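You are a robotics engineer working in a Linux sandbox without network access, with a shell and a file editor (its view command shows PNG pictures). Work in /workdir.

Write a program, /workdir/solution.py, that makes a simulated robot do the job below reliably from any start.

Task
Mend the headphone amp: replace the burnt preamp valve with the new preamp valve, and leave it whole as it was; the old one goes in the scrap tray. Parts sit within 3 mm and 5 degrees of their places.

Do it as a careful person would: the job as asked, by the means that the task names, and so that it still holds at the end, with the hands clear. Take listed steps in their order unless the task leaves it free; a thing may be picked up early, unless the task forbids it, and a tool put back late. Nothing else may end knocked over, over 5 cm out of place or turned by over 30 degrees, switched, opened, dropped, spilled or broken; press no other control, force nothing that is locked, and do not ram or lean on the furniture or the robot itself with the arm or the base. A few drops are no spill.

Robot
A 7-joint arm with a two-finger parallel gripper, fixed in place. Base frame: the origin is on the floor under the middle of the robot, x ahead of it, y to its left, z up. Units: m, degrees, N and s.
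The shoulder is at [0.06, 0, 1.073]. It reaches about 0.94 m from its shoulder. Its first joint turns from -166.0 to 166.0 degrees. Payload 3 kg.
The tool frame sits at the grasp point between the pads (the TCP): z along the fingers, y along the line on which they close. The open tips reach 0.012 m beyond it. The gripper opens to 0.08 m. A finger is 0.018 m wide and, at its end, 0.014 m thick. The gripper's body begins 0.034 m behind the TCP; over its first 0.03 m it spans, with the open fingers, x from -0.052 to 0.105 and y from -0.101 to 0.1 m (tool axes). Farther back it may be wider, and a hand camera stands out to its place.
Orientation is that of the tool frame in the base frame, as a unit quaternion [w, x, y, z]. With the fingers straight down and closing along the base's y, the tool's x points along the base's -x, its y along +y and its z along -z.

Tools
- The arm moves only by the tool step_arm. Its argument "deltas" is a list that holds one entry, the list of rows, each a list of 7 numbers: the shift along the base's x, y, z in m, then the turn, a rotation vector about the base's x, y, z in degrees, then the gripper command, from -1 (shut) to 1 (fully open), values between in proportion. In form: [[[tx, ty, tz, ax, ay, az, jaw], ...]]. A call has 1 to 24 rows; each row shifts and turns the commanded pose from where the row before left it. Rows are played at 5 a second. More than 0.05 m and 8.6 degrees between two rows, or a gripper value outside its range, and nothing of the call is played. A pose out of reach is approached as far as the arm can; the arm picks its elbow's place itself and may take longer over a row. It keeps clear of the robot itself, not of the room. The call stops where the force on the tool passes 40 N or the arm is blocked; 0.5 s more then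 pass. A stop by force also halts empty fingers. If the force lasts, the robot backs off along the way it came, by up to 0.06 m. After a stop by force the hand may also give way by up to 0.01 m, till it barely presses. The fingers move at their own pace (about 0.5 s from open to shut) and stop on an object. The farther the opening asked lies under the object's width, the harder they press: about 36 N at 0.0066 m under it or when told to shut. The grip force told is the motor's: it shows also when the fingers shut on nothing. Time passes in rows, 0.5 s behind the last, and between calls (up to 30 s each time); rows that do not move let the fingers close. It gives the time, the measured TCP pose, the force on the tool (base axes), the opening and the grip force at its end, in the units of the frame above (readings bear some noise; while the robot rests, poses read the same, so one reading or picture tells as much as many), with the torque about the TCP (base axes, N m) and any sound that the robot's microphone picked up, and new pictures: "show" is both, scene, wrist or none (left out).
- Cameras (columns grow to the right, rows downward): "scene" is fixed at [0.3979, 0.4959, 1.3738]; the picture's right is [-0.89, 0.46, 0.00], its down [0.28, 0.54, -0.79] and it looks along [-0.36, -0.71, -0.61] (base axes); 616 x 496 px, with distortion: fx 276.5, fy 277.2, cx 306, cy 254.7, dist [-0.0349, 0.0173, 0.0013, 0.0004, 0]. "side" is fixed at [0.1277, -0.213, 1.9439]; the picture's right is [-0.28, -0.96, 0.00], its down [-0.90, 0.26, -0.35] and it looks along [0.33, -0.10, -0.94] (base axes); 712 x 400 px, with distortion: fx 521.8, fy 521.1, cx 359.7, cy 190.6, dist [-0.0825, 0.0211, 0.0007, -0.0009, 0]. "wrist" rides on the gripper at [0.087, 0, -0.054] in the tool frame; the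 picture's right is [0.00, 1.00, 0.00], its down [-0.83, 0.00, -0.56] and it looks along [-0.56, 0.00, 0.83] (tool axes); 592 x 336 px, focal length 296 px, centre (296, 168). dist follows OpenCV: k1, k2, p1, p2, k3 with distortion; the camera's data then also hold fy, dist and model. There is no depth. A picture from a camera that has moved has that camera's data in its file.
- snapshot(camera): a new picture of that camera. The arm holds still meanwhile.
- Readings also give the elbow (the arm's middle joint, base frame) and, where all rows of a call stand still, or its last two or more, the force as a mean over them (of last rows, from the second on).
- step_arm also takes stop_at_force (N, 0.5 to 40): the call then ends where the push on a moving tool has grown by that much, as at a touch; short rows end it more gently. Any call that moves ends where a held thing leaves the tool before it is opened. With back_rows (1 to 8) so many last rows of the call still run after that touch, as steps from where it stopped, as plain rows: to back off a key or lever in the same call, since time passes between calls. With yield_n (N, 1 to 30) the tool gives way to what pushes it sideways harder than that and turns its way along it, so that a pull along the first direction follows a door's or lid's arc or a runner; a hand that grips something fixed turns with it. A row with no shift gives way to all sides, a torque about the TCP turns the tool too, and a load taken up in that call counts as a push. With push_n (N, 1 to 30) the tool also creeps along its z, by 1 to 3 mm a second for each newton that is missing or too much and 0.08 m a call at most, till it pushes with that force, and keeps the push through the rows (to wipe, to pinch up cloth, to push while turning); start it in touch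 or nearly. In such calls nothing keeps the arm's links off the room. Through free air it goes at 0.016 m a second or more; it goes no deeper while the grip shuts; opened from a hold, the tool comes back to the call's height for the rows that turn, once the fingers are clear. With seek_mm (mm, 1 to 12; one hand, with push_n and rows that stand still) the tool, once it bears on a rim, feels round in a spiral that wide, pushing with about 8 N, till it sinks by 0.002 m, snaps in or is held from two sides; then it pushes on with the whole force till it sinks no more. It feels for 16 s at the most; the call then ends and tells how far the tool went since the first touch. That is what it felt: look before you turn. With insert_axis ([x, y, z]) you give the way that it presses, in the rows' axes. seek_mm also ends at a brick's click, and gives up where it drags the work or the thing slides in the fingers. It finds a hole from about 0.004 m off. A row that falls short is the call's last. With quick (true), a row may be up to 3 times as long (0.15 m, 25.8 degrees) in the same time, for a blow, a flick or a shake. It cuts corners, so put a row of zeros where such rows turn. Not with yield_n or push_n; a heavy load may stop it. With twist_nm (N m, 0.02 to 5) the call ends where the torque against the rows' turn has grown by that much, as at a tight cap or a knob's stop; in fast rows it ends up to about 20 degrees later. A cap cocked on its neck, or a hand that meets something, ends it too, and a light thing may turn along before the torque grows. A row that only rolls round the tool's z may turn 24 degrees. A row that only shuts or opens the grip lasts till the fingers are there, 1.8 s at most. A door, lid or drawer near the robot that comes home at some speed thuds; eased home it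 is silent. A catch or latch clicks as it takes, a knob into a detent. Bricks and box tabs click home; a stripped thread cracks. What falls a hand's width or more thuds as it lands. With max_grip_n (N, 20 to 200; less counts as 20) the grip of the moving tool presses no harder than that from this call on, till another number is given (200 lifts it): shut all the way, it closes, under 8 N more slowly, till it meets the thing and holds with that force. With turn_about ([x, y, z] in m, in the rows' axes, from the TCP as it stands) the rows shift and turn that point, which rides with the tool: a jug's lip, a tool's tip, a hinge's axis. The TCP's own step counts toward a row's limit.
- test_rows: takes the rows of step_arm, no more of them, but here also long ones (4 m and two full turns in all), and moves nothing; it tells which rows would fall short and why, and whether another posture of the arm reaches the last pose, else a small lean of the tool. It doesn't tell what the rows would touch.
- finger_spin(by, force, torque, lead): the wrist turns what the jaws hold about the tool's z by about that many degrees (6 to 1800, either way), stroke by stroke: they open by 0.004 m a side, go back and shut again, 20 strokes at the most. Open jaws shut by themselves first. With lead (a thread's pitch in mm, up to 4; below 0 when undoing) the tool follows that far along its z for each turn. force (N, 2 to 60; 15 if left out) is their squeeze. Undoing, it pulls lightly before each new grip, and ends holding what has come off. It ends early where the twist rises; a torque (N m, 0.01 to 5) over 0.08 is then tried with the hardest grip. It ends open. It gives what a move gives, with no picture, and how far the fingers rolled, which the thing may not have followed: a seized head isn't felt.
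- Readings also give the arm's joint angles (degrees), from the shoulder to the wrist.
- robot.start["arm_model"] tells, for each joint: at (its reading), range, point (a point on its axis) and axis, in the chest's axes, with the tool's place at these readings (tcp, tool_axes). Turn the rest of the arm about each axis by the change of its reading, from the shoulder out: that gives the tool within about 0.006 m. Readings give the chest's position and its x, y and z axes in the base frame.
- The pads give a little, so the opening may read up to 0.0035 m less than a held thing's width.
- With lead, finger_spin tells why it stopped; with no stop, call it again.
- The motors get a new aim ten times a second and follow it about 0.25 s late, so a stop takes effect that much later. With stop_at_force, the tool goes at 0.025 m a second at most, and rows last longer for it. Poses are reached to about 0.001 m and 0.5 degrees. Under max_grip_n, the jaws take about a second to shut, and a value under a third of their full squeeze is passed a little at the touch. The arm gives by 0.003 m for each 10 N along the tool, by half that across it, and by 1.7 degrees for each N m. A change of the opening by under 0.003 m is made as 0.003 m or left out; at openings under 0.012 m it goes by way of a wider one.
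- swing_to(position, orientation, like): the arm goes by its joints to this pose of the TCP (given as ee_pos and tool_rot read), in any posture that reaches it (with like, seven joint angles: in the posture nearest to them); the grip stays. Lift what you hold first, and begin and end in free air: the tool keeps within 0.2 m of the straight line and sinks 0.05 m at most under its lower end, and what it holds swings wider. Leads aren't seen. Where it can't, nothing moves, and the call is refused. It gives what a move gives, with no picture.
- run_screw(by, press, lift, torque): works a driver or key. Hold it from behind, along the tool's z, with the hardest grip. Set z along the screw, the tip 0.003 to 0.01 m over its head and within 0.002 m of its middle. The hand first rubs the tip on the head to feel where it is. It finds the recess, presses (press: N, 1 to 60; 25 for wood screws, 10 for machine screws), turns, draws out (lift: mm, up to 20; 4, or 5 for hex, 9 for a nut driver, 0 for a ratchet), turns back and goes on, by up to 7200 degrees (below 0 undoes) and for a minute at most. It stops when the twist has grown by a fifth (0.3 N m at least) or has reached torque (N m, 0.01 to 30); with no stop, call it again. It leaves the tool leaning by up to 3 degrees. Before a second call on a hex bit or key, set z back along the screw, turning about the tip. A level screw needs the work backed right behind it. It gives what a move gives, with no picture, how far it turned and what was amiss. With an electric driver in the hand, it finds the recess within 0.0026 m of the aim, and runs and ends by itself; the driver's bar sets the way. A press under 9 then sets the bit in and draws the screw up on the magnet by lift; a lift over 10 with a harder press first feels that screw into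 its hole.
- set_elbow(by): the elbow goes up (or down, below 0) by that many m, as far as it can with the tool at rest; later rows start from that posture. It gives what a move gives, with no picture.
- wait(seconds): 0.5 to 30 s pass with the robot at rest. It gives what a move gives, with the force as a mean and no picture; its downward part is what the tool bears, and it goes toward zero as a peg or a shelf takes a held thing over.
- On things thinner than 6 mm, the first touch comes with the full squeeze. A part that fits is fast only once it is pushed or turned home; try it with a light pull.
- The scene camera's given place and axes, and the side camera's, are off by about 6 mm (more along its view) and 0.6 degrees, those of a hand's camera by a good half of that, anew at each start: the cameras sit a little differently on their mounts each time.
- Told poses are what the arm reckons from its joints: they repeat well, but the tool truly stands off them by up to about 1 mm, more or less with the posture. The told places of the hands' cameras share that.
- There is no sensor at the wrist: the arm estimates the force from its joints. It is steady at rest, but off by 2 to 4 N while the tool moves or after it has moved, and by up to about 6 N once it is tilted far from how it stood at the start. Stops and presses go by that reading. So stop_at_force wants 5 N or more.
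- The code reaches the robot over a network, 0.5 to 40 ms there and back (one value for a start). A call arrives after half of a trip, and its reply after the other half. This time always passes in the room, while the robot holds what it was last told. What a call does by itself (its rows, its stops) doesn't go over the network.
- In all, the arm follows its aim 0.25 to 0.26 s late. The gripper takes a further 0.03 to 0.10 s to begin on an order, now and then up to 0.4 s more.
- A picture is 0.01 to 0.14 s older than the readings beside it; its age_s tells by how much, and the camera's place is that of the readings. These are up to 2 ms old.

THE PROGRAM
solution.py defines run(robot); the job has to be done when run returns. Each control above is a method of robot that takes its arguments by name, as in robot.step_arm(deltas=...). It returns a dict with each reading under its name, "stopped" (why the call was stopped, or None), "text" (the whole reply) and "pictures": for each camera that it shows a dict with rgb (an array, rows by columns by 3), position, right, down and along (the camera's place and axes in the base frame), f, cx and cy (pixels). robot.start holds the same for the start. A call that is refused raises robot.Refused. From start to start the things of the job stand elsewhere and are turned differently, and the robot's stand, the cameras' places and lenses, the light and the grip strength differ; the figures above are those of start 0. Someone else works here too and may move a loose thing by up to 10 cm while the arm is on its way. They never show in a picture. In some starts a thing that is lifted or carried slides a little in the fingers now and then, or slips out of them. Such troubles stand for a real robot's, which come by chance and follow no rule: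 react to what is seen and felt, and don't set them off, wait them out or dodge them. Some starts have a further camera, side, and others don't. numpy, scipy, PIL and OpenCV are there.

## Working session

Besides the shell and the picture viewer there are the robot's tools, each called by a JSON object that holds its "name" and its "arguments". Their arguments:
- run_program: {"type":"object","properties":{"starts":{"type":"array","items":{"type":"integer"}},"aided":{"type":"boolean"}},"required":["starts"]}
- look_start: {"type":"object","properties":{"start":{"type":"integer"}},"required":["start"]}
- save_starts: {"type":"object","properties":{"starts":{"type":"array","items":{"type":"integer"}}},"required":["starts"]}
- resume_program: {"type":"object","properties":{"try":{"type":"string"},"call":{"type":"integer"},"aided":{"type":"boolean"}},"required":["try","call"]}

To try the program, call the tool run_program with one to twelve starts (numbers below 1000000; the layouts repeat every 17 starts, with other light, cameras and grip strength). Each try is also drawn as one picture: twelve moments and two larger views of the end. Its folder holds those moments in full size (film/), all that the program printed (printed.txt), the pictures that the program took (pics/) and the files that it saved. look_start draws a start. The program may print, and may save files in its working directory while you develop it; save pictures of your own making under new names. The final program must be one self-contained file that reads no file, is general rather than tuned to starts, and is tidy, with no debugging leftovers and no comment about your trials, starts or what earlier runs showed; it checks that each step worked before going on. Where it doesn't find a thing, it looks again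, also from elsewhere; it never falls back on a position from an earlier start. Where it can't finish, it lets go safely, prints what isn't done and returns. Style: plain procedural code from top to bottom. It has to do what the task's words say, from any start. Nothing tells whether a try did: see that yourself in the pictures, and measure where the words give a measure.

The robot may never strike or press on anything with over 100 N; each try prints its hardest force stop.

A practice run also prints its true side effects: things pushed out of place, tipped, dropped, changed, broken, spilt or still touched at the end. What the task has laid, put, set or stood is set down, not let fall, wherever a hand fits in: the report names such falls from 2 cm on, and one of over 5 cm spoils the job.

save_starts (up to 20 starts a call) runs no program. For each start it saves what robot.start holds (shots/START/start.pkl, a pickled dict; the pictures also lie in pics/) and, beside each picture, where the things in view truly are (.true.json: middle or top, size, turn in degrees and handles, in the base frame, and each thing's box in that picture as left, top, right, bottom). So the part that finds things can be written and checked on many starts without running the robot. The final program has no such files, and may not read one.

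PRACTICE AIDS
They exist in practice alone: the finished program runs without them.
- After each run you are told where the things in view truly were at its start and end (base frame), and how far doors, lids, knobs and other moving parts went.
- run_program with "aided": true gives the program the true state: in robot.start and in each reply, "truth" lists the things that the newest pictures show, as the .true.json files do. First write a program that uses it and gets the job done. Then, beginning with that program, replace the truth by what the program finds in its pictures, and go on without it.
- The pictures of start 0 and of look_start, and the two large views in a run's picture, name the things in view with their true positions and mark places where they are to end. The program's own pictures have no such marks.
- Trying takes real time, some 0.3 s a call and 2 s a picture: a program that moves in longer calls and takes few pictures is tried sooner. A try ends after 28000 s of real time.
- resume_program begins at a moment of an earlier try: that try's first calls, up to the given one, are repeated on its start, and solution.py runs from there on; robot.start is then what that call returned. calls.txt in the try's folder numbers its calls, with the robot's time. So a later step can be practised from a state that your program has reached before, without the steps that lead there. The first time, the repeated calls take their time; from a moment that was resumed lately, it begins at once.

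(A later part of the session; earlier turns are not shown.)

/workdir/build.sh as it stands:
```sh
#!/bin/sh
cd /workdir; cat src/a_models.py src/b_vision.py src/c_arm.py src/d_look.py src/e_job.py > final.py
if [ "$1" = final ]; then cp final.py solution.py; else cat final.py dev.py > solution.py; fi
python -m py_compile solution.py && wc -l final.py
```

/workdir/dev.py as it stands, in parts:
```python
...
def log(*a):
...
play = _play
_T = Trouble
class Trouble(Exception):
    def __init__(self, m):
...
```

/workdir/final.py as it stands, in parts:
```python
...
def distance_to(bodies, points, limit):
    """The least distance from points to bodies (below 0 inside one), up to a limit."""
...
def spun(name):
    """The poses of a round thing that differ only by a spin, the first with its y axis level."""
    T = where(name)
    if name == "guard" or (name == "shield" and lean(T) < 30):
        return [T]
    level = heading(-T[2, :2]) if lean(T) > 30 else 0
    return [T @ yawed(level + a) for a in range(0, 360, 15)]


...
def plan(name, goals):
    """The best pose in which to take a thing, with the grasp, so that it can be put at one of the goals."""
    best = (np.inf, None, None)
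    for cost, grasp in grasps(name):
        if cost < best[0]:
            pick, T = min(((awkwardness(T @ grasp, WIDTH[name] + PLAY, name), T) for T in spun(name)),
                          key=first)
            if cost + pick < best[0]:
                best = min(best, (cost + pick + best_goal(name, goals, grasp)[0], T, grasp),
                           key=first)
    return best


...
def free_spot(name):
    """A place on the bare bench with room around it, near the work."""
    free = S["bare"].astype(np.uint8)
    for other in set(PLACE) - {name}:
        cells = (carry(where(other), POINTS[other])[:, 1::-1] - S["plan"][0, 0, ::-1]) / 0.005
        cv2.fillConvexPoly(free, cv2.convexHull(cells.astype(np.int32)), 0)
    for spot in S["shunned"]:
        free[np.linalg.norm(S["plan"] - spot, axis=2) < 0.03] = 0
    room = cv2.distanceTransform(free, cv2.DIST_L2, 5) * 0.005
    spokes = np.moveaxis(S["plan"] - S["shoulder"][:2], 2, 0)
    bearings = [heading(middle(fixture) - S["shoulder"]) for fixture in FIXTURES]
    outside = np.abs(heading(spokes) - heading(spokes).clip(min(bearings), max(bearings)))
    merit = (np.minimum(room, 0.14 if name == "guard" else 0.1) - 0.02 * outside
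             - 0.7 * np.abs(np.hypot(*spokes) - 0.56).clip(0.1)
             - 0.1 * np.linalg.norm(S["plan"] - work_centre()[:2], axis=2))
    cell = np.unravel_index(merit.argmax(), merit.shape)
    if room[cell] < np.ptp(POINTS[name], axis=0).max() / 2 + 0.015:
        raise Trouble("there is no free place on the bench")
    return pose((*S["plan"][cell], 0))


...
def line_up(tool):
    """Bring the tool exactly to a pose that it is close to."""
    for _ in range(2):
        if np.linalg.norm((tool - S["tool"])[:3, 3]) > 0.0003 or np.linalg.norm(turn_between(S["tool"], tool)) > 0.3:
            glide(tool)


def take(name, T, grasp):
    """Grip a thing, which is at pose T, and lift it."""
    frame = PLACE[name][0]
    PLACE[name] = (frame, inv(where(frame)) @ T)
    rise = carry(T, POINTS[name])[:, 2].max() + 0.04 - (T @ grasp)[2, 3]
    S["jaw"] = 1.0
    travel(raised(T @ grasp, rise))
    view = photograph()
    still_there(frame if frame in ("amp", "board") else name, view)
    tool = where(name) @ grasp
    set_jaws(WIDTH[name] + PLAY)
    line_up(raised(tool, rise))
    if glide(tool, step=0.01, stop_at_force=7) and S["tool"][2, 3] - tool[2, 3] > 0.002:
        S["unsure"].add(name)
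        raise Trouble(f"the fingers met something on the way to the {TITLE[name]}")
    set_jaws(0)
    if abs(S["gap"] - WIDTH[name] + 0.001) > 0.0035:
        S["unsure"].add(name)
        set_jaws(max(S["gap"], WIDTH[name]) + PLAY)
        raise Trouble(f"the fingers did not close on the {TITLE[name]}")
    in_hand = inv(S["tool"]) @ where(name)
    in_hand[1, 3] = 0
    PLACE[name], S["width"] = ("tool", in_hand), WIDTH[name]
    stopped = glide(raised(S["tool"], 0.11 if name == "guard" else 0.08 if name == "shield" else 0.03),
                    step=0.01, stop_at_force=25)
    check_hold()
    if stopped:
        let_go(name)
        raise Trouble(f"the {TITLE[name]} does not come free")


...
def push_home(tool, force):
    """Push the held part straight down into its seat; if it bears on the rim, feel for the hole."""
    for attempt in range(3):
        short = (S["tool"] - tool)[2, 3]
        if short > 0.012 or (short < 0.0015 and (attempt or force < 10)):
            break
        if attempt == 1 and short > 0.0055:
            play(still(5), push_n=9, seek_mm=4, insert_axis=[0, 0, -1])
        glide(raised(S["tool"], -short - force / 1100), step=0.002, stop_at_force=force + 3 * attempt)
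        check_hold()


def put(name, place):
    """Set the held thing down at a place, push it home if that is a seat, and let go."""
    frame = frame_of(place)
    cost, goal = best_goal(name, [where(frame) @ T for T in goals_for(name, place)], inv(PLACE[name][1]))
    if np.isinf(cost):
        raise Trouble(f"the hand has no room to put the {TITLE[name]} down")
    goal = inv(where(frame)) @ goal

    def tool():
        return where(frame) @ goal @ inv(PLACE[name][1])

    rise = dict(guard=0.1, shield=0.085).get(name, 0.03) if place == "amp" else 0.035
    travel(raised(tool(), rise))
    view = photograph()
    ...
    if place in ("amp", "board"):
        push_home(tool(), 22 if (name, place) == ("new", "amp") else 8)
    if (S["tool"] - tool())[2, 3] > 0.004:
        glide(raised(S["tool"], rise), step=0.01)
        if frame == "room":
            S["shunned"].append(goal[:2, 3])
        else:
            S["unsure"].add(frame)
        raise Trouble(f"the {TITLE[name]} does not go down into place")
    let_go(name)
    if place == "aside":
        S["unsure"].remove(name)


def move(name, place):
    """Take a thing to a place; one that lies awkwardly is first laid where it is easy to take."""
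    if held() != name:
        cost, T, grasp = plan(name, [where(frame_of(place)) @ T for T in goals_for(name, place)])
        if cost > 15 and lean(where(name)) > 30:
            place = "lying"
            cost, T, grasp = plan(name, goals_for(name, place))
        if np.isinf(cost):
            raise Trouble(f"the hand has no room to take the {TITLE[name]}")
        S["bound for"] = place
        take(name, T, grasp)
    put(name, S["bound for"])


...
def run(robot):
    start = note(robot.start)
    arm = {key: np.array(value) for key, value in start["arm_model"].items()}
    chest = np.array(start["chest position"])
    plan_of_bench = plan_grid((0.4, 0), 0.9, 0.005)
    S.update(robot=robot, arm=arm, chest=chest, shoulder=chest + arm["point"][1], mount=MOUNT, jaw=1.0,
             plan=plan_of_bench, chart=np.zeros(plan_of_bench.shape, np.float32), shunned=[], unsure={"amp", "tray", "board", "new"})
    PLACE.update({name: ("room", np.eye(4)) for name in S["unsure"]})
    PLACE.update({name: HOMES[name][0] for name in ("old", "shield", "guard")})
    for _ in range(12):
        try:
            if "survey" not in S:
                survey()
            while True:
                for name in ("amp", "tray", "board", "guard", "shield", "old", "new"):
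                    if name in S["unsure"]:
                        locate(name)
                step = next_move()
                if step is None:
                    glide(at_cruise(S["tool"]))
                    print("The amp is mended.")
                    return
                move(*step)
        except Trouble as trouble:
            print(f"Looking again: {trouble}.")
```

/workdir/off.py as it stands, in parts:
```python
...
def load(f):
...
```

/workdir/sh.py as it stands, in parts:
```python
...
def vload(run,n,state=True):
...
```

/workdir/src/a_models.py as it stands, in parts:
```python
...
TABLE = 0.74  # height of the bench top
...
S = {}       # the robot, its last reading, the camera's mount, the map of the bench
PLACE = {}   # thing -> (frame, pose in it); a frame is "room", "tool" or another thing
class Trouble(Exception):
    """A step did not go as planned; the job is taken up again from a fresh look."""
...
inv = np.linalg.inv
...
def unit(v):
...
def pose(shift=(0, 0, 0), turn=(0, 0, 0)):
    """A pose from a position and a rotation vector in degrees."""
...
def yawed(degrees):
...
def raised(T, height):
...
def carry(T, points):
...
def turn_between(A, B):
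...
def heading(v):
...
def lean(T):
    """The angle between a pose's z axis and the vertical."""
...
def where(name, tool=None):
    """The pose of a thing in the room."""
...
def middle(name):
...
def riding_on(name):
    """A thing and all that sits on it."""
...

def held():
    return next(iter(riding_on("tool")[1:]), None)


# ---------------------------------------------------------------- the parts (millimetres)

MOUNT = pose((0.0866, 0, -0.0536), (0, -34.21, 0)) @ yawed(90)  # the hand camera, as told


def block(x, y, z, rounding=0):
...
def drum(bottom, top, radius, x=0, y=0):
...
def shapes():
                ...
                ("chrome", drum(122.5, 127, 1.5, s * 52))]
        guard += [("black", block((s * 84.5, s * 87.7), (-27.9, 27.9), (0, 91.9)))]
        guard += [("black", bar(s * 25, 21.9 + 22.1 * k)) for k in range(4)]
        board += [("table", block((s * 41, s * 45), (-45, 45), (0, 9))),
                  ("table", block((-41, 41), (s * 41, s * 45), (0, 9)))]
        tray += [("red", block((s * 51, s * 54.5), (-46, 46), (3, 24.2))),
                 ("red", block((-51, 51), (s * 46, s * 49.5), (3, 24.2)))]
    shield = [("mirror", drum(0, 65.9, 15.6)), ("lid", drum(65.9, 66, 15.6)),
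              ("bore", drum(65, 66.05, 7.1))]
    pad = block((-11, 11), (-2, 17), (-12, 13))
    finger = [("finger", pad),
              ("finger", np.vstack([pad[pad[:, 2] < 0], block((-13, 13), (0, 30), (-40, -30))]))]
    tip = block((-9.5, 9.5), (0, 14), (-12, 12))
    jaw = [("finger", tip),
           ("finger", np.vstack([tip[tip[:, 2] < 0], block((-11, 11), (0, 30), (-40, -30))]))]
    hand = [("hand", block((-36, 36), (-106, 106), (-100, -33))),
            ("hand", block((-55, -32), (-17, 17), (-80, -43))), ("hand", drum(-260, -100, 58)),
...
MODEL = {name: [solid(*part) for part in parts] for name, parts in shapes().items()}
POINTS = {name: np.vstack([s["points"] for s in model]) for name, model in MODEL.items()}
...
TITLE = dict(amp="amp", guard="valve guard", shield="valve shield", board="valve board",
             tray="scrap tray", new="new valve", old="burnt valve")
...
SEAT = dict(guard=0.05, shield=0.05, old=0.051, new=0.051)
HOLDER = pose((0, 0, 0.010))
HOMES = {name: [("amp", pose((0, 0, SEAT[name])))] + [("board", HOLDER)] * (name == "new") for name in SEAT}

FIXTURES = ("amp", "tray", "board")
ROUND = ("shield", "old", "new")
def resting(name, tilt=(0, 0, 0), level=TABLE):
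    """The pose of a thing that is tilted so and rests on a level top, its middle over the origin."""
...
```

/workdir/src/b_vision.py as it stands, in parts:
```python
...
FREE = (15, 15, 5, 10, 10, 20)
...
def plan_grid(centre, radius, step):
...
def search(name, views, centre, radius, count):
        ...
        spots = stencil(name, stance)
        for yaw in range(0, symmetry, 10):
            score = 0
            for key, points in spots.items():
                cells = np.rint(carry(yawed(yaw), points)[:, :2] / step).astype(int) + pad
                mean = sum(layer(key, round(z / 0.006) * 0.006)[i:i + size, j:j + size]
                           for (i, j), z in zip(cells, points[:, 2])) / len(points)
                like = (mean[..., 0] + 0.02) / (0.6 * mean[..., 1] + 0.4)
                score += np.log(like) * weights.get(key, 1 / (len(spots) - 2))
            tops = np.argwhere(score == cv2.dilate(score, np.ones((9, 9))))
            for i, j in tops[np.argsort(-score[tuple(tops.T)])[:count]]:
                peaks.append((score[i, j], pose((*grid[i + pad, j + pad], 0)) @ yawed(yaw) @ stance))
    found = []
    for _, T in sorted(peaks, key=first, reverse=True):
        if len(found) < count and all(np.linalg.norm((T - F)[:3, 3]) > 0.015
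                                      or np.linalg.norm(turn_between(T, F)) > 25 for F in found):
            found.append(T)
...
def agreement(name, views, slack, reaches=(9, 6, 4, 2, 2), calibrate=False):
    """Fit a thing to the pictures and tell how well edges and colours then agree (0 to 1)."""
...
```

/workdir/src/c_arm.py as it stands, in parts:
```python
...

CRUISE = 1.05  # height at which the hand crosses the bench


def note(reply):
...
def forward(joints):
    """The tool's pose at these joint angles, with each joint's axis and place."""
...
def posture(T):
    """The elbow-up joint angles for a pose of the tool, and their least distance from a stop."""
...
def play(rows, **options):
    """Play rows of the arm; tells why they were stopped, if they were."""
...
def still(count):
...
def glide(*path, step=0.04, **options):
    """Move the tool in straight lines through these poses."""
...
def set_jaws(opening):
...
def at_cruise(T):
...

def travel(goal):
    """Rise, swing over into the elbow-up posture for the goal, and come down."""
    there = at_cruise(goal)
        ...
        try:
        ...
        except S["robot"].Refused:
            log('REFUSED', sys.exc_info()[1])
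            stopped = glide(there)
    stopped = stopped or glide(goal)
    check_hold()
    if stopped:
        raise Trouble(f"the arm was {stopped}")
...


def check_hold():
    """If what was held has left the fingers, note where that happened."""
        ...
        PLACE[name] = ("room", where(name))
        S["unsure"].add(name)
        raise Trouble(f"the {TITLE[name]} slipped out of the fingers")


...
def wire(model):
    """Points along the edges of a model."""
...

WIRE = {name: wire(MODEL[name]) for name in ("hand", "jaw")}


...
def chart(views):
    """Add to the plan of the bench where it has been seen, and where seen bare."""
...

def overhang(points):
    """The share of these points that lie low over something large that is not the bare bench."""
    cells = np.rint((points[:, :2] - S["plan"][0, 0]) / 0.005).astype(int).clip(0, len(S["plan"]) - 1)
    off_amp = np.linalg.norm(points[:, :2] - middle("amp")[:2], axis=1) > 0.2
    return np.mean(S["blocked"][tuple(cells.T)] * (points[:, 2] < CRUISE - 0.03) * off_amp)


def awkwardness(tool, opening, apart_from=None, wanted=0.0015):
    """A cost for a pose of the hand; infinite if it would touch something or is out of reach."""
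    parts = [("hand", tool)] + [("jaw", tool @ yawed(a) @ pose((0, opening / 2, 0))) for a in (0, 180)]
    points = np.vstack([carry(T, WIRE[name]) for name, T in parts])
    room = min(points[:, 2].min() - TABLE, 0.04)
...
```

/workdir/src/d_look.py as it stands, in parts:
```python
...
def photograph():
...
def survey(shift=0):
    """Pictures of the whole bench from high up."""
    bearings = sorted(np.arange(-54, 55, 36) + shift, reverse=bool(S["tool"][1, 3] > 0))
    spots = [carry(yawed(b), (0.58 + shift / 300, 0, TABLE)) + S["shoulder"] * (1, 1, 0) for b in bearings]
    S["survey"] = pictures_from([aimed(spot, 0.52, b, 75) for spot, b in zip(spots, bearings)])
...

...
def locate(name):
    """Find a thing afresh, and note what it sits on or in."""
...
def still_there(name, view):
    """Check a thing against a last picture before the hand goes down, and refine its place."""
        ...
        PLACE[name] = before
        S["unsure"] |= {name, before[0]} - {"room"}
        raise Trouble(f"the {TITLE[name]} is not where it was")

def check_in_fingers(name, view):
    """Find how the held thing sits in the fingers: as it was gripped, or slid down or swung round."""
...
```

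View /workdir/runs/012_start13/film.png

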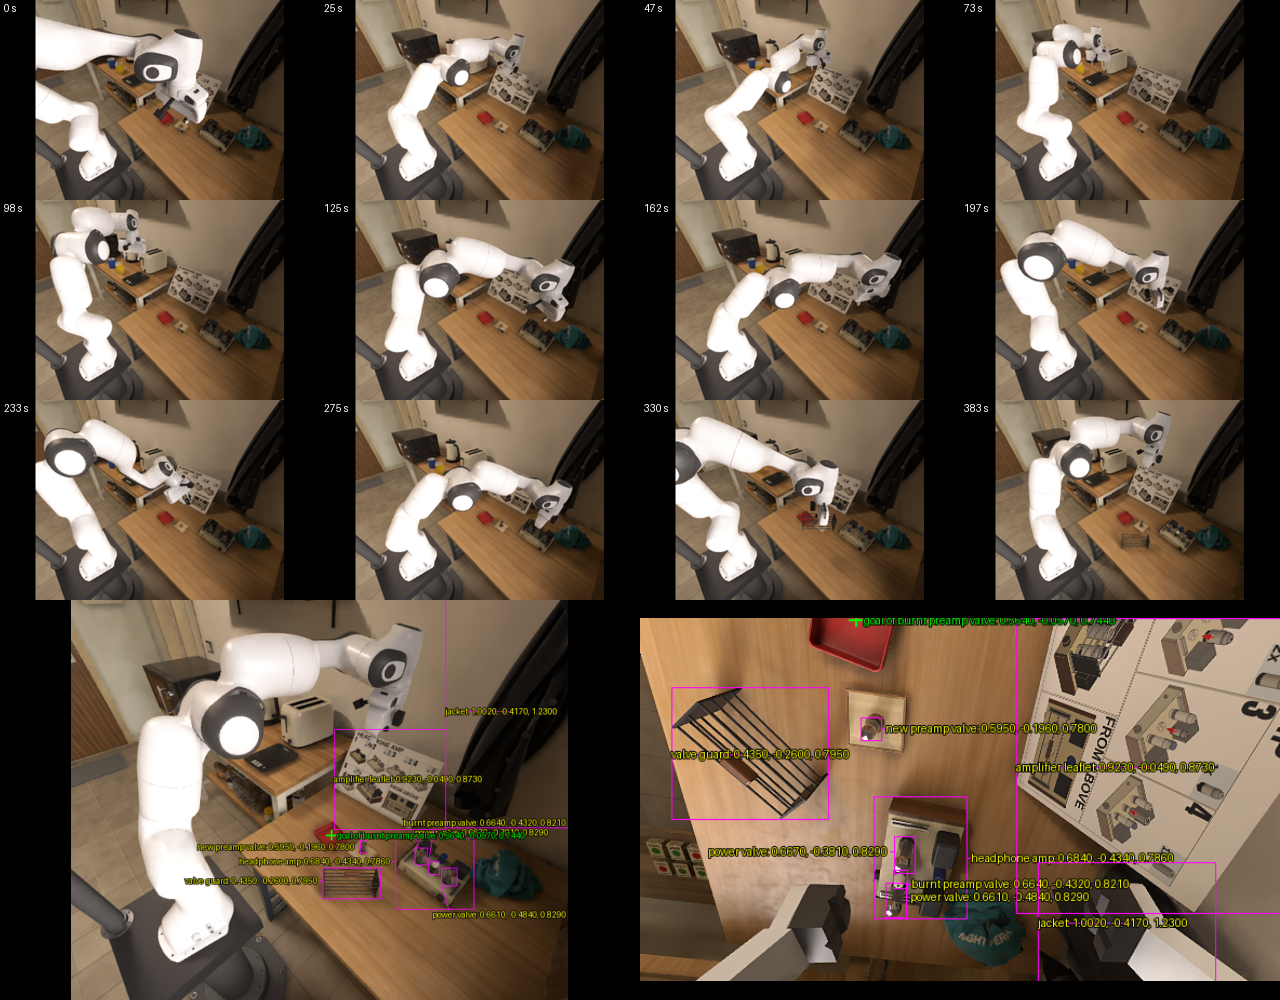

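```bash
cd /workdir && cp -r src src_bak12 && python - <<'EOF'
import re
def sub(path, old, new, cnt=1):
    s=open(path).read(); assert s.count(old)>=1, (path, old); open(path,'w').write(s.replace(old,new) if cnt==0 else s.replace(old,new,cnt))
# ---- models
sub('src/a_models.py','''              ("bore", drum(65, 66.05, 7.1))]''','''              ("bore", drum(65, 66.05, 7.1)), ("bore", drum(-0.05, 1, 14))]''')
sub('src/a_models.py','''def held():
    return next(iter(riding_on("tool")[1:]), None)
''','''def held():
    return next(iter(riding_on("tool")[1:]), None)


def doubt(name):
    """Mark a thing, and the light things that lie loose near it, for a fresh look."""
    S["unsure"] |= {name} | {n for n in riding_on("room")[1:]
                             if n != "amp" and np.linalg.norm((middle(n) - middle(name))[:2]) < 0.1}
''')
sub('src/b_vision.py','1 / (len(spots) - 2))','1 / max(len(spots) - 2, 1))')
# ---- arm
sub('src/c_arm.py','''def travel(goal):''','''def route(goal):
    """Poses on the straight way to the goal, which turn as the joints would, clear of their stops."""
    start, end = posture(S["tool"])[0], posture(goal)[0]
    shift = (goal - S["tool"])[:3, 3]
    path = []
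    for share in np.linspace(0, 1, int(max(np.linalg.norm(shift) / 0.015, np.abs(end - start).max() / 5)) + 2):
        path.append(forward(start + share * (end - start))[0])
        path[-1][:3, 3] = S["tool"][:3, 3] + share * shift
    return path


def travel(goal):''')
sub('src/c_arm.py','''            log('REFUSED', sys.exc_info()[1])
            stopped = glide(there)
    stopped = stopped or glide(goal)
    check_hold()
''','''            stopped = glide(*route(there))
    check_arrival(goal, stopped or glide(goal))


def ferry(goal):
    """Carry the held thing to a pose of the tool, gently and no higher than it takes to clear the rest."""
    path, heights = route(goal), skyline()
    points = np.vstack([carry(T, WIRE[name]) for name, T in hand_at(np.eye(4), S["gap"]) + [(held(), PLACE[held()][1])]])
    levels = np.array([T[2, 3] + 0.02 + np.max(heights[cells(carry(T, points))] - carry(T, points)[:, 2]) for T in path])
    levels[[0, -1]] = np.maximum(levels[[0, -1]], [S["tool"][2, 3], goal[2, 3]])
    steps = np.arange(len(path))
    levels = np.max(levels - 0.015 * (np.abs(steps - steps[:, None]) - 1).clip(0), axis=1)
    check_arrival(goal, glide(*[raised(T, z - T[2, 3]) for T, z in zip(path, levels)], goal, step=0.022))


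def check_arrival(goal, stopped):
    check_hold()
''')
sub('src/c_arm.py','''        S["unsure"].add(name)
        raise Trouble(f"the {TITLE[name]} slipped''','''        doubt(name)
        raise Trouble(f"the {TITLE[name]} slipped''')
sub('src/c_arm.py','''WIRE = {name: wire(MODEL[name]) for name in ("hand", "jaw")}
''','''WIRE = {name: wire(MODEL[name]) for name in ("hand", "jaw", *SEAT)}


def hand_at(tool, opening):
    return [("hand", tool)] + [("jaw", tool @ yawed(a) @ pose((0, opening / 2, 0))) for a in (0, 180)]
''')
sub('src/c_arm.py','''def overhang(points):
    """The share of these points that lie low over something large that is not the bare bench."""
    cells = np.rint((points[:, :2] - S["plan"][0, 0]) / 0.005).astype(int).clip(0, len(S["plan"]) - 1)
    off_amp = np.linalg.norm(points[:, :2] - middle("amp")[:2], axis=1) > 0.2
    return np.mean(S["blocked"][tuple(cells.T)] * (points[:, 2] < CRUISE - 0.03) * off_amp)
''','''def cells(points):
    """The rows and columns of the plan's cells under these points."""
    return tuple(np.rint((points[:, :2] - S["plan"][0, 0]) / CELL).astype(int).clip(0, len(S["plan"]) - 1).T)


def disc(radius):
    return cv2.getStructuringElement(cv2.MORPH_ELLIPSE, (2 * round(radius / CELL) + 1,) * 2)


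def relief(names):
    """Per cell of the plan, the height that these things reach there, or 0."""
    heights = np.zeros(S["bare"].shape, np.float32)
    for name in names:
        for s in MODEL[name]:
            points = carry(where(name), s["points"])
            rim = cv2.convexHull(np.int32(cells(points)[::-1]).T.copy())
            heights = np.maximum(heights, cv2.fillConvexPoly(0 * heights, rim, points[:, 2].max()))
    return heights


def skyline():
    """Per cell of the plan, the height to keep above; whatever is neither known nor bare is given 12 cm."""
    known = relief(set(PLACE) - {held()})
    strange = cv2.morphologyEx(np.uint8(~S["bare"] & (cv2.dilate(known, disc(0.05)) == 0)), cv2.MORPH_OPEN, disc(0.01))
    return cv2.dilate(np.maximum(known, TABLE + np.where(strange, 0.12, 0.012)), disc(0.015))


def overhang(points):
    """The share of these points that lie low over something large that is not the bare bench."""
    off_amp = np.linalg.norm(points[:, :2] - middle("amp")[:2], axis=1) > 0.2
    return np.mean(S["blocked"][cells(points)] * (points[:, 2] < CRUISE - 0.03) * off_amp)
''')
sub('src/c_arm.py','''    parts = [("hand", tool)] + [("jaw", tool @ yawed(a) @ pose((0, opening / 2, 0))) for a in (0, 180)]
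''','''    parts = hand_at(tool, opening)
''')
sub('src/c_arm.py','''CRUISE = 1.05  # height at which the hand crosses the bench
''','''CRUISE = 1.05  # height at which the empty hand crosses the bench
CELL = 0.005   # of the plan of the bench
''')
sub('src/d_look.py','''        S["unsure"] |= {name, before[0]} - {"room"}
''','''        doubt(name)
''')
EOF
cat > src/e_job.py <<'EOF'


# ---------------------------------------------------------------- planning a move

PLAY = 0.008  # how much wider than a thing the fingers open


def hold(height, tilt=0, back=0):
    """The tool's pose in a thing's frame: at this height, leaning from its axis, and set back from it."""
    return pose((-back, 0, height), (0, 180 - tilt, 0))


def width(name, grasp):
    if name == "guard":
        return 0.0432 if abs(grasp[0, 1]) > 0.5 else 0.0116
    return 0.0312 if name == "shield" else 0.021


def grasps(name):
    """Ways to hold a thing, each with a cost: from the top, slanted to stand it up, or just across."""
    if name == "guard":
        return ([(0, yawed(a) @ hold(0.107)) for a in (0, 180)]
                + [(3, yawed(a) @ hold(0.108, tilt)) for a in (90, 270) for tilt in (0, 45)])
    top, radius = (0.061, 0.0156) if name == "shield" else (0.046, 0.0105)
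    ways = [(0, yawed(a) @ hold(top)) for a in range(0, 360, 15 if name == "shield" else 360)]
    ways += [(2 + 50 * down, hold(top - down, tilt, 0.0175 - radius))
             for tilt in (40, 45, 50) for down in (0.004, 0.011)]
    for tilt, height, shallow, turn in itertools.product(
            (65, 90, 115, 135), np.arange(0.007, top + 0.008, 0.0035), (0, 0.002, 0.004), (0, 180)):
        slant, along = abs(tilt - 90), abs(height - top / 2 - 0.005)
        if slant < 30 or height < 0.015:
            ways.append((2 + slant / 20 + 5000 * along ** 2 + 700 * shallow,
                         hold(height, tilt, max(0, 0.0145 + slant / 8000 - radius) + shallow) @ yawed(turn)))
    return sorted(ways, key=first)


def spun(name):
    """The poses of a round thing that differ only by a spin, the first with its y axis level."""
    T = where(name)
    if name == "guard" or (name == "shield" and lean(T) < 30):
        return [T]
    level = heading(-T[2, :2]) if lean(T) > 30 else 0
    return [T @ yawed(level + a) for a in range(0, 360, 15)]


def work_centre():
    return np.mean([middle("amp"), middle("board")], axis=0)


def putting_costs(name, goals, grasp):
    """For each goal that the hand has room for: a cost, the wrist's angle and the goal.

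    The hand had best lean toward the work.
    """
    costs = []
    for goal in goals:
        tool = goal @ grasp
        cost = awkwardness(tool, width(name, grasp) + PLAY, name)
        if np.isfinite(cost):
            outward = -tool[:2, 2] @ unit((goal[:3, 3] - work_centre())[:2])
            costs.append((cost + outward, posture(tool)[0][6], goal))
    return costs


def best_goal(costs, tool):
    """The cost of, and the goal at, the easiest putting down for a hand that comes from this pose."""
    wrist = posture(tool)[0][6]
    return min(((cost + abs(angle - wrist) / 150, goal) for cost, angle, goal in costs),
               key=first, default=(np.inf, None))


def plan(name, goals):
    """The best pose in which to take a thing, with the grasp, so that it can be put at one of the goals."""
    best = (np.inf, None, None)
    for cost, grasp in grasps(name):
        if cost + 1 > best[0]:
            break
        picks = [(cost + awkwardness(T @ grasp, width(name, grasp) + PLAY, name), T) for T in spun(name)]
        picks = [pick for pick in picks if pick[0] < best[0]]
        costs = putting_costs(name, goals, grasp) if picks else []
        for pick, T in picks:
            best = min(best, (pick + best_goal(costs, T @ grasp)[0], T, grasp), key=first)
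    return best


def free_spot(name):
    """A place on the bare bench with room around it, near the work."""
    free = np.uint8(S["bare"] & (relief(set(PLACE) - {name}) == 0))
    for spot in S["shunned"]:
        free[np.linalg.norm(S["plan"] - spot, axis=2) < 0.03] = 0
    room = cv2.distanceTransform(free, cv2.DIST_L2, 5) * CELL
    spokes = np.moveaxis(S["plan"] - S["shoulder"][:2], 2, 0)
    bearings = [heading(middle(fixture) - S["shoulder"]) for fixture in FIXTURES]
    outside = np.abs(heading(spokes) - heading(spokes).clip(min(bearings), max(bearings)))
    merit = (np.minimum(room, 0.14 if name == "guard" else 0.08) - 0.02 * outside
             - 0.7 * np.abs(np.hypot(*spokes) - 0.56).clip(0.1)
             - 0.15 * np.linalg.norm(S["plan"] - middle(name)[:2], axis=2))
    cell = np.unravel_index(merit.argmax(), merit.shape)
    if room[cell] < np.ptp(POINTS[name], axis=0).max() / 2 + 0.015:
        raise Trouble("there is no free place on the bench")
    return pose((*S["plan"][cell], 0))


def frame_of(place):
    return place if place in FIXTURES else "room"


def goals_for(name, place):
    """The poses in which a thing may be put at a place."""
    turns = [yawed(a) for a in range(0, 360, 15)]
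    if place == "amp":
        return [where("amp") @ HOMES[name][0][1] @ T for T in (turns if name == "new" else turns[:1])]
    if place == "board":
        return [where("board") @ HOLDER @ T for T in turns]
    if place == "tray":
        return [where("tray") @ T @ resting(name, (0, tilt, 0), 0.004) for T in turns for tilt in (40, 90)]
    spot = free_spot(name)
    if place == "aside":
        return [spot @ T @ resting(name) for T in turns]
    costs = putting_costs(name, [spot @ T @ resting(name, (0, 90, 0)) for T in turns], hold(0.042, 45, 0.007))
    return [goal for cost, _, goal in costs if cost < min(map(first, costs)) + 0.7]


# ---------------------------------------------------------------- taking and putting

def line_up(tool):
    """Bring the tool exactly to a pose that it is close to."""
    for _ in range(2):
        if np.linalg.norm((tool - S["tool"])[:3, 3]) > 0.0003 or np.linalg.norm(turn_between(S["tool"], tool)) > 0.3:
            glide(tool)


def take(name, T, grasp):
    """Grip a thing, which is at pose T, and lift it."""
    frame = PLACE[name][0]
    PLACE[name] = (frame, inv(where(frame)) @ T)
    rise = carry(T, POINTS[name])[:, 2].max() + 0.04 - (T @ grasp)[2, 3]
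    S["jaw"], S["width"] = 1.0, width(name, grasp)
    travel(raised(T @ grasp, rise))
    still_there(frame if frame in ("amp", "board") else name, photograph())
    tool = where(name) @ grasp
    set_jaws(S["width"] + PLAY)
    line_up(raised(tool, rise))
    if glide(tool, step=0.01, stop_at_force=7) and S["tool"][2, 3] - tool[2, 3] > 0.002:
        doubt(name)
        raise Trouble(f"the fingers met something on the way to the {TITLE[name]}")
    set_jaws(0)
    if abs(S["gap"] - S["width"] + 0.001) > 0.0035:
        doubt(name)
        set_jaws(max(S["gap"], S["width"]) + PLAY)
        raise Trouble(f"the fingers did not close on the {TITLE[name]}")
    over_socket = np.linalg.norm((where(name) - where("amp"))[:2, 3]) < 0.03
    in_hand = inv(S["tool"]) @ where(name)
    in_hand[1, 3] -= carry(in_hand, (0, 0, grasp[2, 3]))[1]
    PLACE[name] = ("tool", in_hand)
    stopped = glide(raised(S["tool"], HEADROOM[name] if over_socket else 0.03), step=0.01, stop_at_force=25)
    check_hold()
    if stopped:
        let_go(name)
        raise Trouble(f"the {TITLE[name]} does not come free")


def let_go(name):
    PLACE[name] = ("room", where(name))
    S["unsure"].add(name)
    set_jaws(S["width"] + PLAY)
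    glide(raised(S["tool"], 0.04), step=0.01)


def push_home(tool, force):
    """Push the held part straight down into its seat; if it bears on the rim, feel for the hole."""
    for attempt in range(3):
        short = (S["tool"] - tool)[2, 3]
        if short > 0.012 or (short < 0.0015 and (attempt or force < 10)):
            break
        if attempt == 1 and short > 0.0055:
            play(still(5), push_n=9, seek_mm=4, insert_axis=[0, 0, -1])
        glide(raised(S["tool"], -short - force / 1100), step=0.002, stop_at_force=force + 3 * attempt)
        check_hold()


def put(name, place):
    """Set the held thing down at a place, push it home if that is a seat, and let go."""
    frame = frame_of(place)
    cost, goal = best_goal(putting_costs(name, goals_for(name, place), inv(PLACE[name][1])), S["tool"])
    if np.isinf(cost):
        raise Trouble(f"the hand has no room to put the {TITLE[name]} down")
    goal = inv(where(frame)) @ goal

    def tool():
        return where(frame) @ goal @ inv(PLACE[name][1])

    rise = HEADROOM[name] if place == "amp" else 0.035
    ferry(raised(tool(), rise))
    view = photograph()
    check_hold()
    check_in_fingers(name, view)
    if frame != "room":
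        still_there(frame, view)
    line_up(raised(tool(), rise))
    stopped = glide(raised(tool(), 0.012), step=0.01, stop_at_force=6)
    stopped = stopped or glide(raised(tool(), -0.002), step=0.002, stop_at_force=6)
    check_hold()
    if place in ("amp", "board"):
        push_home(tool(), 22 if (name, place) == ("new", "amp") else 8)
    if (S["tool"] - tool())[2, 3] > 0.004:
        glide(raised(S["tool"], rise), step=0.01)
        if frame == "room":
            S["shunned"].append(goal[:2, 3])
        else:
            S["unsure"].add(frame)
        raise Trouble(f"the {TITLE[name]} does not go down into place")
    let_go(name)
    if place == "aside":
        S["unsure"].remove(name)


def move(name, place):
    """Take a thing to a place; a round one that lies awkwardly is first laid where it is easy to take."""
    if held() != name:
        cost, T, grasp = plan(name, goals_for(name, place))
        if cost > 12 and name in ROUND and lean(where(name)) > 30 and place != "tray":
            place = "lying"
            cost, T, grasp = plan(name, goals_for(name, place))
        if np.isinf(cost):
            doubt(name)
            raise Trouble(f"the hand has no room to take the {TITLE[name]}")
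        S["bound for"] = place
        take(name, T, grasp)
    put(name, S["bound for"])


# ---------------------------------------------------------------- the job

ENDS = (("old", "tray"), ("new", "amp"), ("shield", "amp"), ("guard", "amp"))


def undone():
    return [(name, place) for name, place in ENDS if PLACE[name][0] != place]


def next_move():
    """The next thing to move and its place, from where everything is now."""
    if held():
        return held(), S["bound for"]
    name, place = undone()[0]
    for cover in ("guard", "shield"):
        if cover == name:
            break
        if lean(where(cover)) > 10 or where(cover)[2, 3] > TABLE + 0.004:
            name, place = cover, "aside"
            break
    if lean(where("new")) > 30 and (PLACE["guard"][0] == "amp" or name in ("old", "new")):
        return "new", "board"
    return name, "aside" if place == "amp" and lean(where(name)) > 30 else place


def withdraw():
    """Set down whatever is still held, and take the hand up."""
    name = held()
    if name:
        try:
            put(name, "aside" if name in ("guard", "shield") else "lying")
        except Trouble:
            if held():
                glide(raised(S["tool"], TABLE - carry(where(name), POINTS[name])[:, 2].min()), step=0.005, stop_at_force=6)
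                let_go(name)
    glide(at_cruise(S["tool"]))


def run(robot):
    start = note(robot.start)
    arm = {key: np.array(value) for key, value in start["arm_model"].items()}
    chest = np.array(start["chest position"])
    bench = plan_grid((0.4, 0), 0.9, CELL)
    S.update(robot=robot, arm=arm, chest=chest, shoulder=chest + arm["point"][1], mount=MOUNT, jaw=1.0,
             plan=bench, chart=np.zeros(bench.shape, np.float32), shunned=[], unsure={*FIXTURES, "new"})
    PLACE.update({name: ("room", np.eye(4)) for name in (*FIXTURES, "new")})
    PLACE.update({name: HOMES[name][0] for name in ("old", "shield", "guard")})
    for _ in range(30):
        try:
            if "survey" not in S:
                survey()
            for name in (*FIXTURES, "guard", "shield", "old", "new"):
                if name in S["unsure"]:
                    locate(name)
            if not undone():
                break
            move(*next_move())
        except Trouble as trouble:
            print(f"Looking again: {trouble}.")
    withdraw()
    for name, place in undone():
        print(f"Not done: the {TITLE[name]} is not in its place at the {TITLE[place]}.")
    if not undone():
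        print("The amp is mended.")
EOF
python - <<'EOF'
s=open('/workdir/src/a_models.py').read()
s=s.replace('''HOLDER = pose((0, 0, 0.010))
''','''HOLDER = pose((0, 0, 0.010))
HEADROOM = dict(guard=0.1, shield=0.08, old=0.03, new=0.03)  # the lift that frees it from its seat
''')
open('/workdir/src/a_models.py','w').write(s)
s=open('/workdir/sh.py').read()
s+='''
def setup(run,n):
    """state as at picture n of a run, with the chart of the pictures so far"""
    st=pickle.load(open('shots/0/start.pkl','rb')); note(st)
    S['arm']={k: np.array(v) for k,v in st["arm_model"].items()}; S['chest']=np.array(st['chest position']); S['shoulder']=S['chest']+S['arm']['point'][1]
    S['plan']=plan_grid((0.4,0),0.9,CELL); S['chart']=np.zeros(S['plan'].shape,'f4'); S['shunned']=[]; S['unsure']=set()
    vs=[vload(run,k,False) for k in range(n+1)]; vload(run,n); S['survey']=vs[:4]; S['gap']=.08
    chart([v for v in vs if v['gap']>.07]); return vs
'''
open('/workdir/sh.py','w').write(s)
EOF
./build.sh
cat > t6.py <<'EOF'
exec(open('sh.py').read())
import glob,time
for st in (7,10,14,8,11,16):
    run=f'runs/012_start{st}'
    vs=setup(run,17); agreement('new',vs[-3:],FREE)
    for place in ('board','lying'):
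        t=time.time(); c,T,g=plan('new',goals_for('new',place))
        print(st,place,round(c,1),f'{time.time()-t:.1f}s',*([g[:3,3]*1000,round(180-lean(g)),round(180-lean(T@g))] if T is not None else []))
EOF
OMP_NUM_THREADS=1 python t6.py
```

```text
1234 final.py
7 board inf 0.8s
7 lying 12.3 1.1s [-6.  0.  7.] 90 1
10 board inf 1.3s
10 lying 15.3 1.5s [-9.13  0.   49.  ] 65 24
14 board inf 1.1s
14 lying 12.7 1.3s [-11.13   0.     7.  ] 65 26
8 board 12.0 3.0s [-7.  0. 42.] 50 43
8 lying 9.0 3.7s [-6.   0.  24.5] 90 3
11 board inf 0.6s
11 lying inf 0.8s
16 board 12.9 3.7s [-11.13   0.    28.  ] 65 36
16 lying 10.4 4.3s [-6.   0.  10.5] 90 8
```

```bash
cd /workdir && sed -n '/locate new/,/put new lying/p' runs/012_start11/log.txt | cut -c1-170 | head -30; cat > t7.py <<'EOF'
exec(open('sh.py').read())
import glob,time
rng=np.random.default_rng(1)
res=[]
for st in (7,10,14,8,16):
    run=f'runs/012_start{st}'
    vs=setup(run,17)
    others=[(n,where(n)) for n in FIXTURES]
    B=where('board')
    k=0
    while k<14:
        onb=k%2
        xy=rng.uniform(-.04,.04,2) if onb else rng.uniform(-.11,.11,2)
        T=B@pose((*xy,0))@yawed(rng.uniform(0,360))@resting('new',(0,90,0),0.0065 if onb else 0.0002)
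        d=distance_to(others,carry(T,WIRE['new']),.02)
        d2=distance_to([('new',T)],np.vstack([carry(F,wire(MODEL[n])) for n,F in others[1:]]),.02)
        if min(d,d2)<0 or (not onb and min(d,d2)>.003): continue
        k+=1; PLACE['new']=('room',T)
        c,_,g=plan('new',goals_for('new','lying')); res.append(c)
        print(st,onb,(xy*1000).round(),round(c,1),*([g[:3,3]*1000,round(180-lean(g))] if g is not None else []),flush=True) if c>13 else None
print(np.sort(res).round())
EOF
OMP_NUM_THREADS=1 timeout 550 python t7.py
```

```text
[ 119.6 c60] locate new
[ 119.6 c60]   recognise new [0, 1, 2, 3] [(0.38, 529, -252, 741), (0.28, 527, -252, 738), (0.27, 524, -242, 757), (0.26, 523, -250, 760)]
[ 142.6 c72]   agree new [18, 19, 20] 0.33 col 0.44 moved [-0.7  3.6  7.6] [ 2.8 -2.6  0.4] err [-0.7 -4.6 -7.9] lean 103.1/111
[ 142.6 c72]   agree new [18, 19, 20] 0.00 col 0.00 moved [0. 0. 0.] [0. 0. 0.] err [ 114.4 -230.3   65.2] lean 0.0/111
[ 142.6 c72]   agree new [18, 19, 20] 0.05 col 0.06 moved [ 6.3 -3.   1.2] [-6.9  2.3  0. ] err [61.4 -5.9 25.2] lean 7.3/111
[ 142.6 c72]   recognise new [18, 19, 20] [(0.3, 526, -245, 758), (0.27, 528, -244, 755), (0.23, 530, -248, 754), (0.22, 529, -247, 748)]
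[ 142.6 c72]   recognise new [0, 1, 2, 3] [(0.46, 529, -246, 749), (0.4, 484, 594, 826), (0.35, 482, 599, 811), (0.3, 483, 547, 810)]
[ 163.3 c83]   agree new [21, 22, 23] 0.60 col 0.53 moved [-0.2  3.5  6.1] [ 4.5 -5.2 -1.7] err [-0.3  0.4 -1.7] lean 110.6/111
[ 181.4 c94]   agree new [24, 25, 26] 0.58 col 0.51 moved [ 0.1 -0.4  1.5] [ 1.8 -0.3  0.9] err [-0.1  0.  -0.2] lean 110.7/111
[ 181.4 c94]   found new room [ 528.9 -243.2  756.6] lean 110.7 yaw 22.5
[ 181.4 c94]   plan new inf 0.2s
[ 181.4 c94]   plan new 9.6 0.4s [-7.1  0.  39.8] tilt 115 hand 4 [-28.  31.   0. 129.  -4.  24. -19.]
[ 181.4 c94] take new
[ 190.5 c98]   agree new [27] 0.51 col 0.48 moved [ 0.6 -0.3  0. ] [-0.  -0.   0.2] err [ 0.5 -0.3 -0.2] lean 110.7/111
[ 201.2 c104]   lifted tcp [ 515.8 -242.1  788.9] F [-0.4, -1.7, -0.9] gap 0.0193 gf 24.6 J [-26  26  -2 130  -2  28 -21]
[ 201.2 c104] put new lying
[ 216.3 c114] locate new
[ 237.5 c126]   agree new [29, 30, 31] 0.63 col 0.52 moved [-0.3 -0.8  0.3] [ 2.6  2.8 -0.6] err [-0.4  0.3  0.4] lean 91.8/92
[ 237.5 c126]   found new room [ 425.3 -280.6  750.5] lean 91.8 yaw 134.9
[ 237.5 c126]   plan new 8.4 0.6s [-7.  0. 42.] tilt 45 hand 47 [-51.  37.   0. 120.  42.  63.  22.]
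[ 237.5 c126] take new
[ 244.2 c130]   agree new [32] 0.58 col 0.52 moved [-0.2 -0.7  0. ] [0.  0.  0.3] err [-0.5 -0.5  0.4] lean 91.8/92
[ 253.9 c136]   lifted tcp [ 421.1 -294.6  787.6] F [0.2, -0.1, 1.1] gap 0.0193 gf 24.3 J [-52  32   1 121  40  64  24]
[ 253.9 c136] put new board
[ 263.0 c140]   in hand new 33 0.65 [ 0.6  0.  -0.6] -0.3 err [ 0.2 -1.   1. ] lean 0.7/1
[ 263.0 c140]   agree board [33] 0.61 col 0.61 moved [0.4 0.1 0.1] [ 0.  -0.   0.7] 
[ 268.2 c144]    STOP stopped in row 8: touch z 0.7925 F [-0.9, -0.8, 1.7] gap 0.0193
[ 268.2 c144]   let go new foot [ 582.6 -246.   751. ] tcp [ 576.3 -248.1  792.5] F [-0.9, -0.8, 1.7] gap 0.0193 gf 24.7 J [ -30   31    0  124  102   33 -144]
[ 271.1 c146] locate new
[ 291.8 c158]   agree new [34, 35, 36] 0.50 col 0.34 moved [ 0.4  0.3 -1.3] [ 0.1  0.3 -0. ] err [-0.1 -0.6 -0.4] lean 0.1/0
7 1 [ 17. -18.] 14.4 [-11.13   0.     7.  ] 65
7 1 [ 15. -23.] 13.4 [-6.   0.  52.5] 90
7 0 [64. 23.] inf
7 1 [ 7. 27.] 13.9 [-11.13   0.    52.5 ] 115
10 0 [-15. -59.] inf
10 0 [-39. -61.] 14.9 [-11.13   0.     7.  ] 115
10 1 [-16.  26.] 13.1 [-8.   0.  52.5] 90
10 1 [-2. 33.] 13.1 [-11.13   0.    38.5 ] 65
10 0 [-55.  51.] inf
14 0 [ 78. -21.] inf
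14 1 [28. 16.] inf
14 1 [27.  8.] inf
14 0 [ 75. -34.] inf
14 1 [ 23. -14.] 14.6 [-9.13  0.   52.5 ] 115
14 0 [-67. -44.] inf
8 1 [-20.  14.] 13.5 [-8.   0.  52.5] 90
8 0 [58. -8.] inf
8 1 [-16. -25.] 13.1 [-8.   0.  52.5] 90
8 0 [ 1. 59.] inf
8 1 [29. -3.] inf
8 1 [ 2. 28.] inf
8 0 [  9. -61.] inf
16 0 [-62.  18.] inf
16 1 [  3. -31.] 13.4 [-4.   0.  52.5] 90
16 0 [-16.  63.] inf
16 1 [ 6. 28.] 13.7 [-11.13   0.    52.5 ] 115
[ 8.  8.  8.  8.  8.  9.  9.  9.  9.  9.  9.  9.  9.  9.  9.  9. 10. 10. 10. 10. 10. 10. 10. 10. 10. 11. 11. 11. 11. 11. 11. 11. 12. 12. 12. 12. 12. 12. 12. 12. 12. 13.
 13. 13. 13. 13. 13. 13. 13. 13. 14. 14. 14. 15. 15. inf inf inf inf inf inf inf inf inf inf inf inf inf inf inf]
```

```bash
cd /workdir && python - <<'EOF'
import json,glob
for f in glob.glob('shots/0/pics/*side.true.json')[:1]:
    d=json.load(open(f)); d=d if isinstance(d,list) else d.get('things',d)
    for t in d: print(t)
EOF
python - <<'EOF'
def sub(path, old, new):
    s=open(path).read(); assert s.count(old)==1, (path, old); open(path,'w').write(s.replace(old,new))
sub('/workdir/src/e_job.py','''    return 0.0312 if name == "shield" else 0.021
''','''    across, length = (0.0312, 0.066) if name == "shield" else (0.021, 0.06)
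    return length if abs(grasp[2, 1]) > 0.5 else across
''')
sub('/workdir/src/e_job.py','''    return sorted(ways, key=first)
''','''    for aside, shallow, turn in itertools.product((0, -0.004, 0.004), (0, 0.002), (90, 270)):
        grasp = hold(0.033 if name == "shield" else 0.03, 90, 0.004 + shallow) @ pose((0, aside, 0)) @ yawed(turn)
        ways.append((6 + 200 * abs(aside) + 700 * shallow, grasp))
    return sorted(ways, key=first)
''')
sub('/workdir/src/e_job.py','from the top, slanted to stand it up, or just across.','from the top, slanted to stand it up, across, or by its ends.')
EOF
./build.sh; OMP_NUM_THREADS=1 timeout 550 python t7.py | grep -E 'inf|^\['
```

```text
{'name': 'headphone amp', 'centre': [0.478, -0.61, 0.786], 'size': [0.216, 0.143, 0.092], 'yaw': -132.0, 'tilt': 0, 'foot_top_z': [0.74, 0.832], 'box': [424, 137, 529, 226]}
{'name': 'valve shield', 'centre': [0.463, -0.596, 0.823], 'size': [0.031, 0.031, 0.066], 'yaw': -132.0, 'tilt': 0, 'foot_top_z': [0.79, 0.856], 'box': [468, 173, 487, 194]}
{'name': 'valve guard', 'centre': [0.463, -0.596, 0.845], 'size': [0.175, 0.056, 0.111], 'yaw': -132.0, 'tilt': 0, 'foot_top_z': [0.79, 0.901], 'box': [437, 147, 524, 213]}
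{'name': 'power valve', 'centre': [0.497, -0.558, 0.829], 'size': [0.027, 0.026, 0.076], 'yaw': -132.0, 'tilt': 0, 'foot_top_z': [0.791, 0.867], 'box': [449, 163, 465, 183]}
{'name': 'power valve', 'centre': [0.428, -0.635, 0.829], 'size': [0.027, 0.026, 0.076], 'yaw': -132.0, 'tilt': 0, 'foot_top_z': [0.791, 0.867], 'box': [490, 182, 507, 200]}
{'name': 'new preamp valve', 'centre': [0.569, -0.161, 0.758], 'size': [0.022, 0.021, 0.06], 'yaw': 12.0, 'tilt': 97, 'foot_top_z': [0.742, 0.774], 'box': [275, 191, 298, 207]}
{'name': 'scrap tray inside', 'top': [0.559, -0.051, 0.744], 'size': [0.102, 0.092], 'yaw': -89.0}
1238 final.py
10 0 [-55.  51.] inf
14 0 [ 78. -21.] inf
14 1 [28. 16.] inf
14 0 [ 75. -34.] inf
14 0 [-67. -44.] inf
16 0 [-16.  63.] inf
[ 8.  8.  8.  8.  8.  9.  9.  9.  9.  9.  9.  9.  9.  9.  9.  9. 10. 10. 10. 10. 10. 10. 10. 10. 10. 11. 11. 11. 11. 11. 11. 11. 12. 12. 12. 12. 12. 12. 12. 12. 12. 12.
 13. 13. 13. 13. 13. 13. 13. 13. 13. 13. 13. 14. 14. 14. 14. 14. 14. 14. 15. 15. 15. 16. inf inf inf inf inf inf]
```

```bash
cd /workdir && python - <<'EOF'
s=open('dev.py').read()
s=s.replace('''_T = Trouble
''','''def _ferry(goal, f=ferry):
    j = np.rint(S['reply']['joint angles']).astype(int); t = S['t']; S['top'] = 0; f(goal)
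    log(f"  ferried {S['t'] - t:.0f}s top {S['top']:.3f}", j, '->', np.rint(S['reply']['joint angles']).astype(int), 'want', posture(goal)[0].round().astype(int))
ferry = _ferry
def _glide(*path, f=glide, **k):
    if held(): S['top'] = max([S.get('top', 0)] + [carry(where(held(), T), POINTS[held()])[:, 2].min() - TABLE for T in path])
    return f(*path, **k)
glide = _glide
_T = Trouble
''')
open('dev.py','w').write(s)
EOF
./build.sh
```

```text
1238 final.py
```

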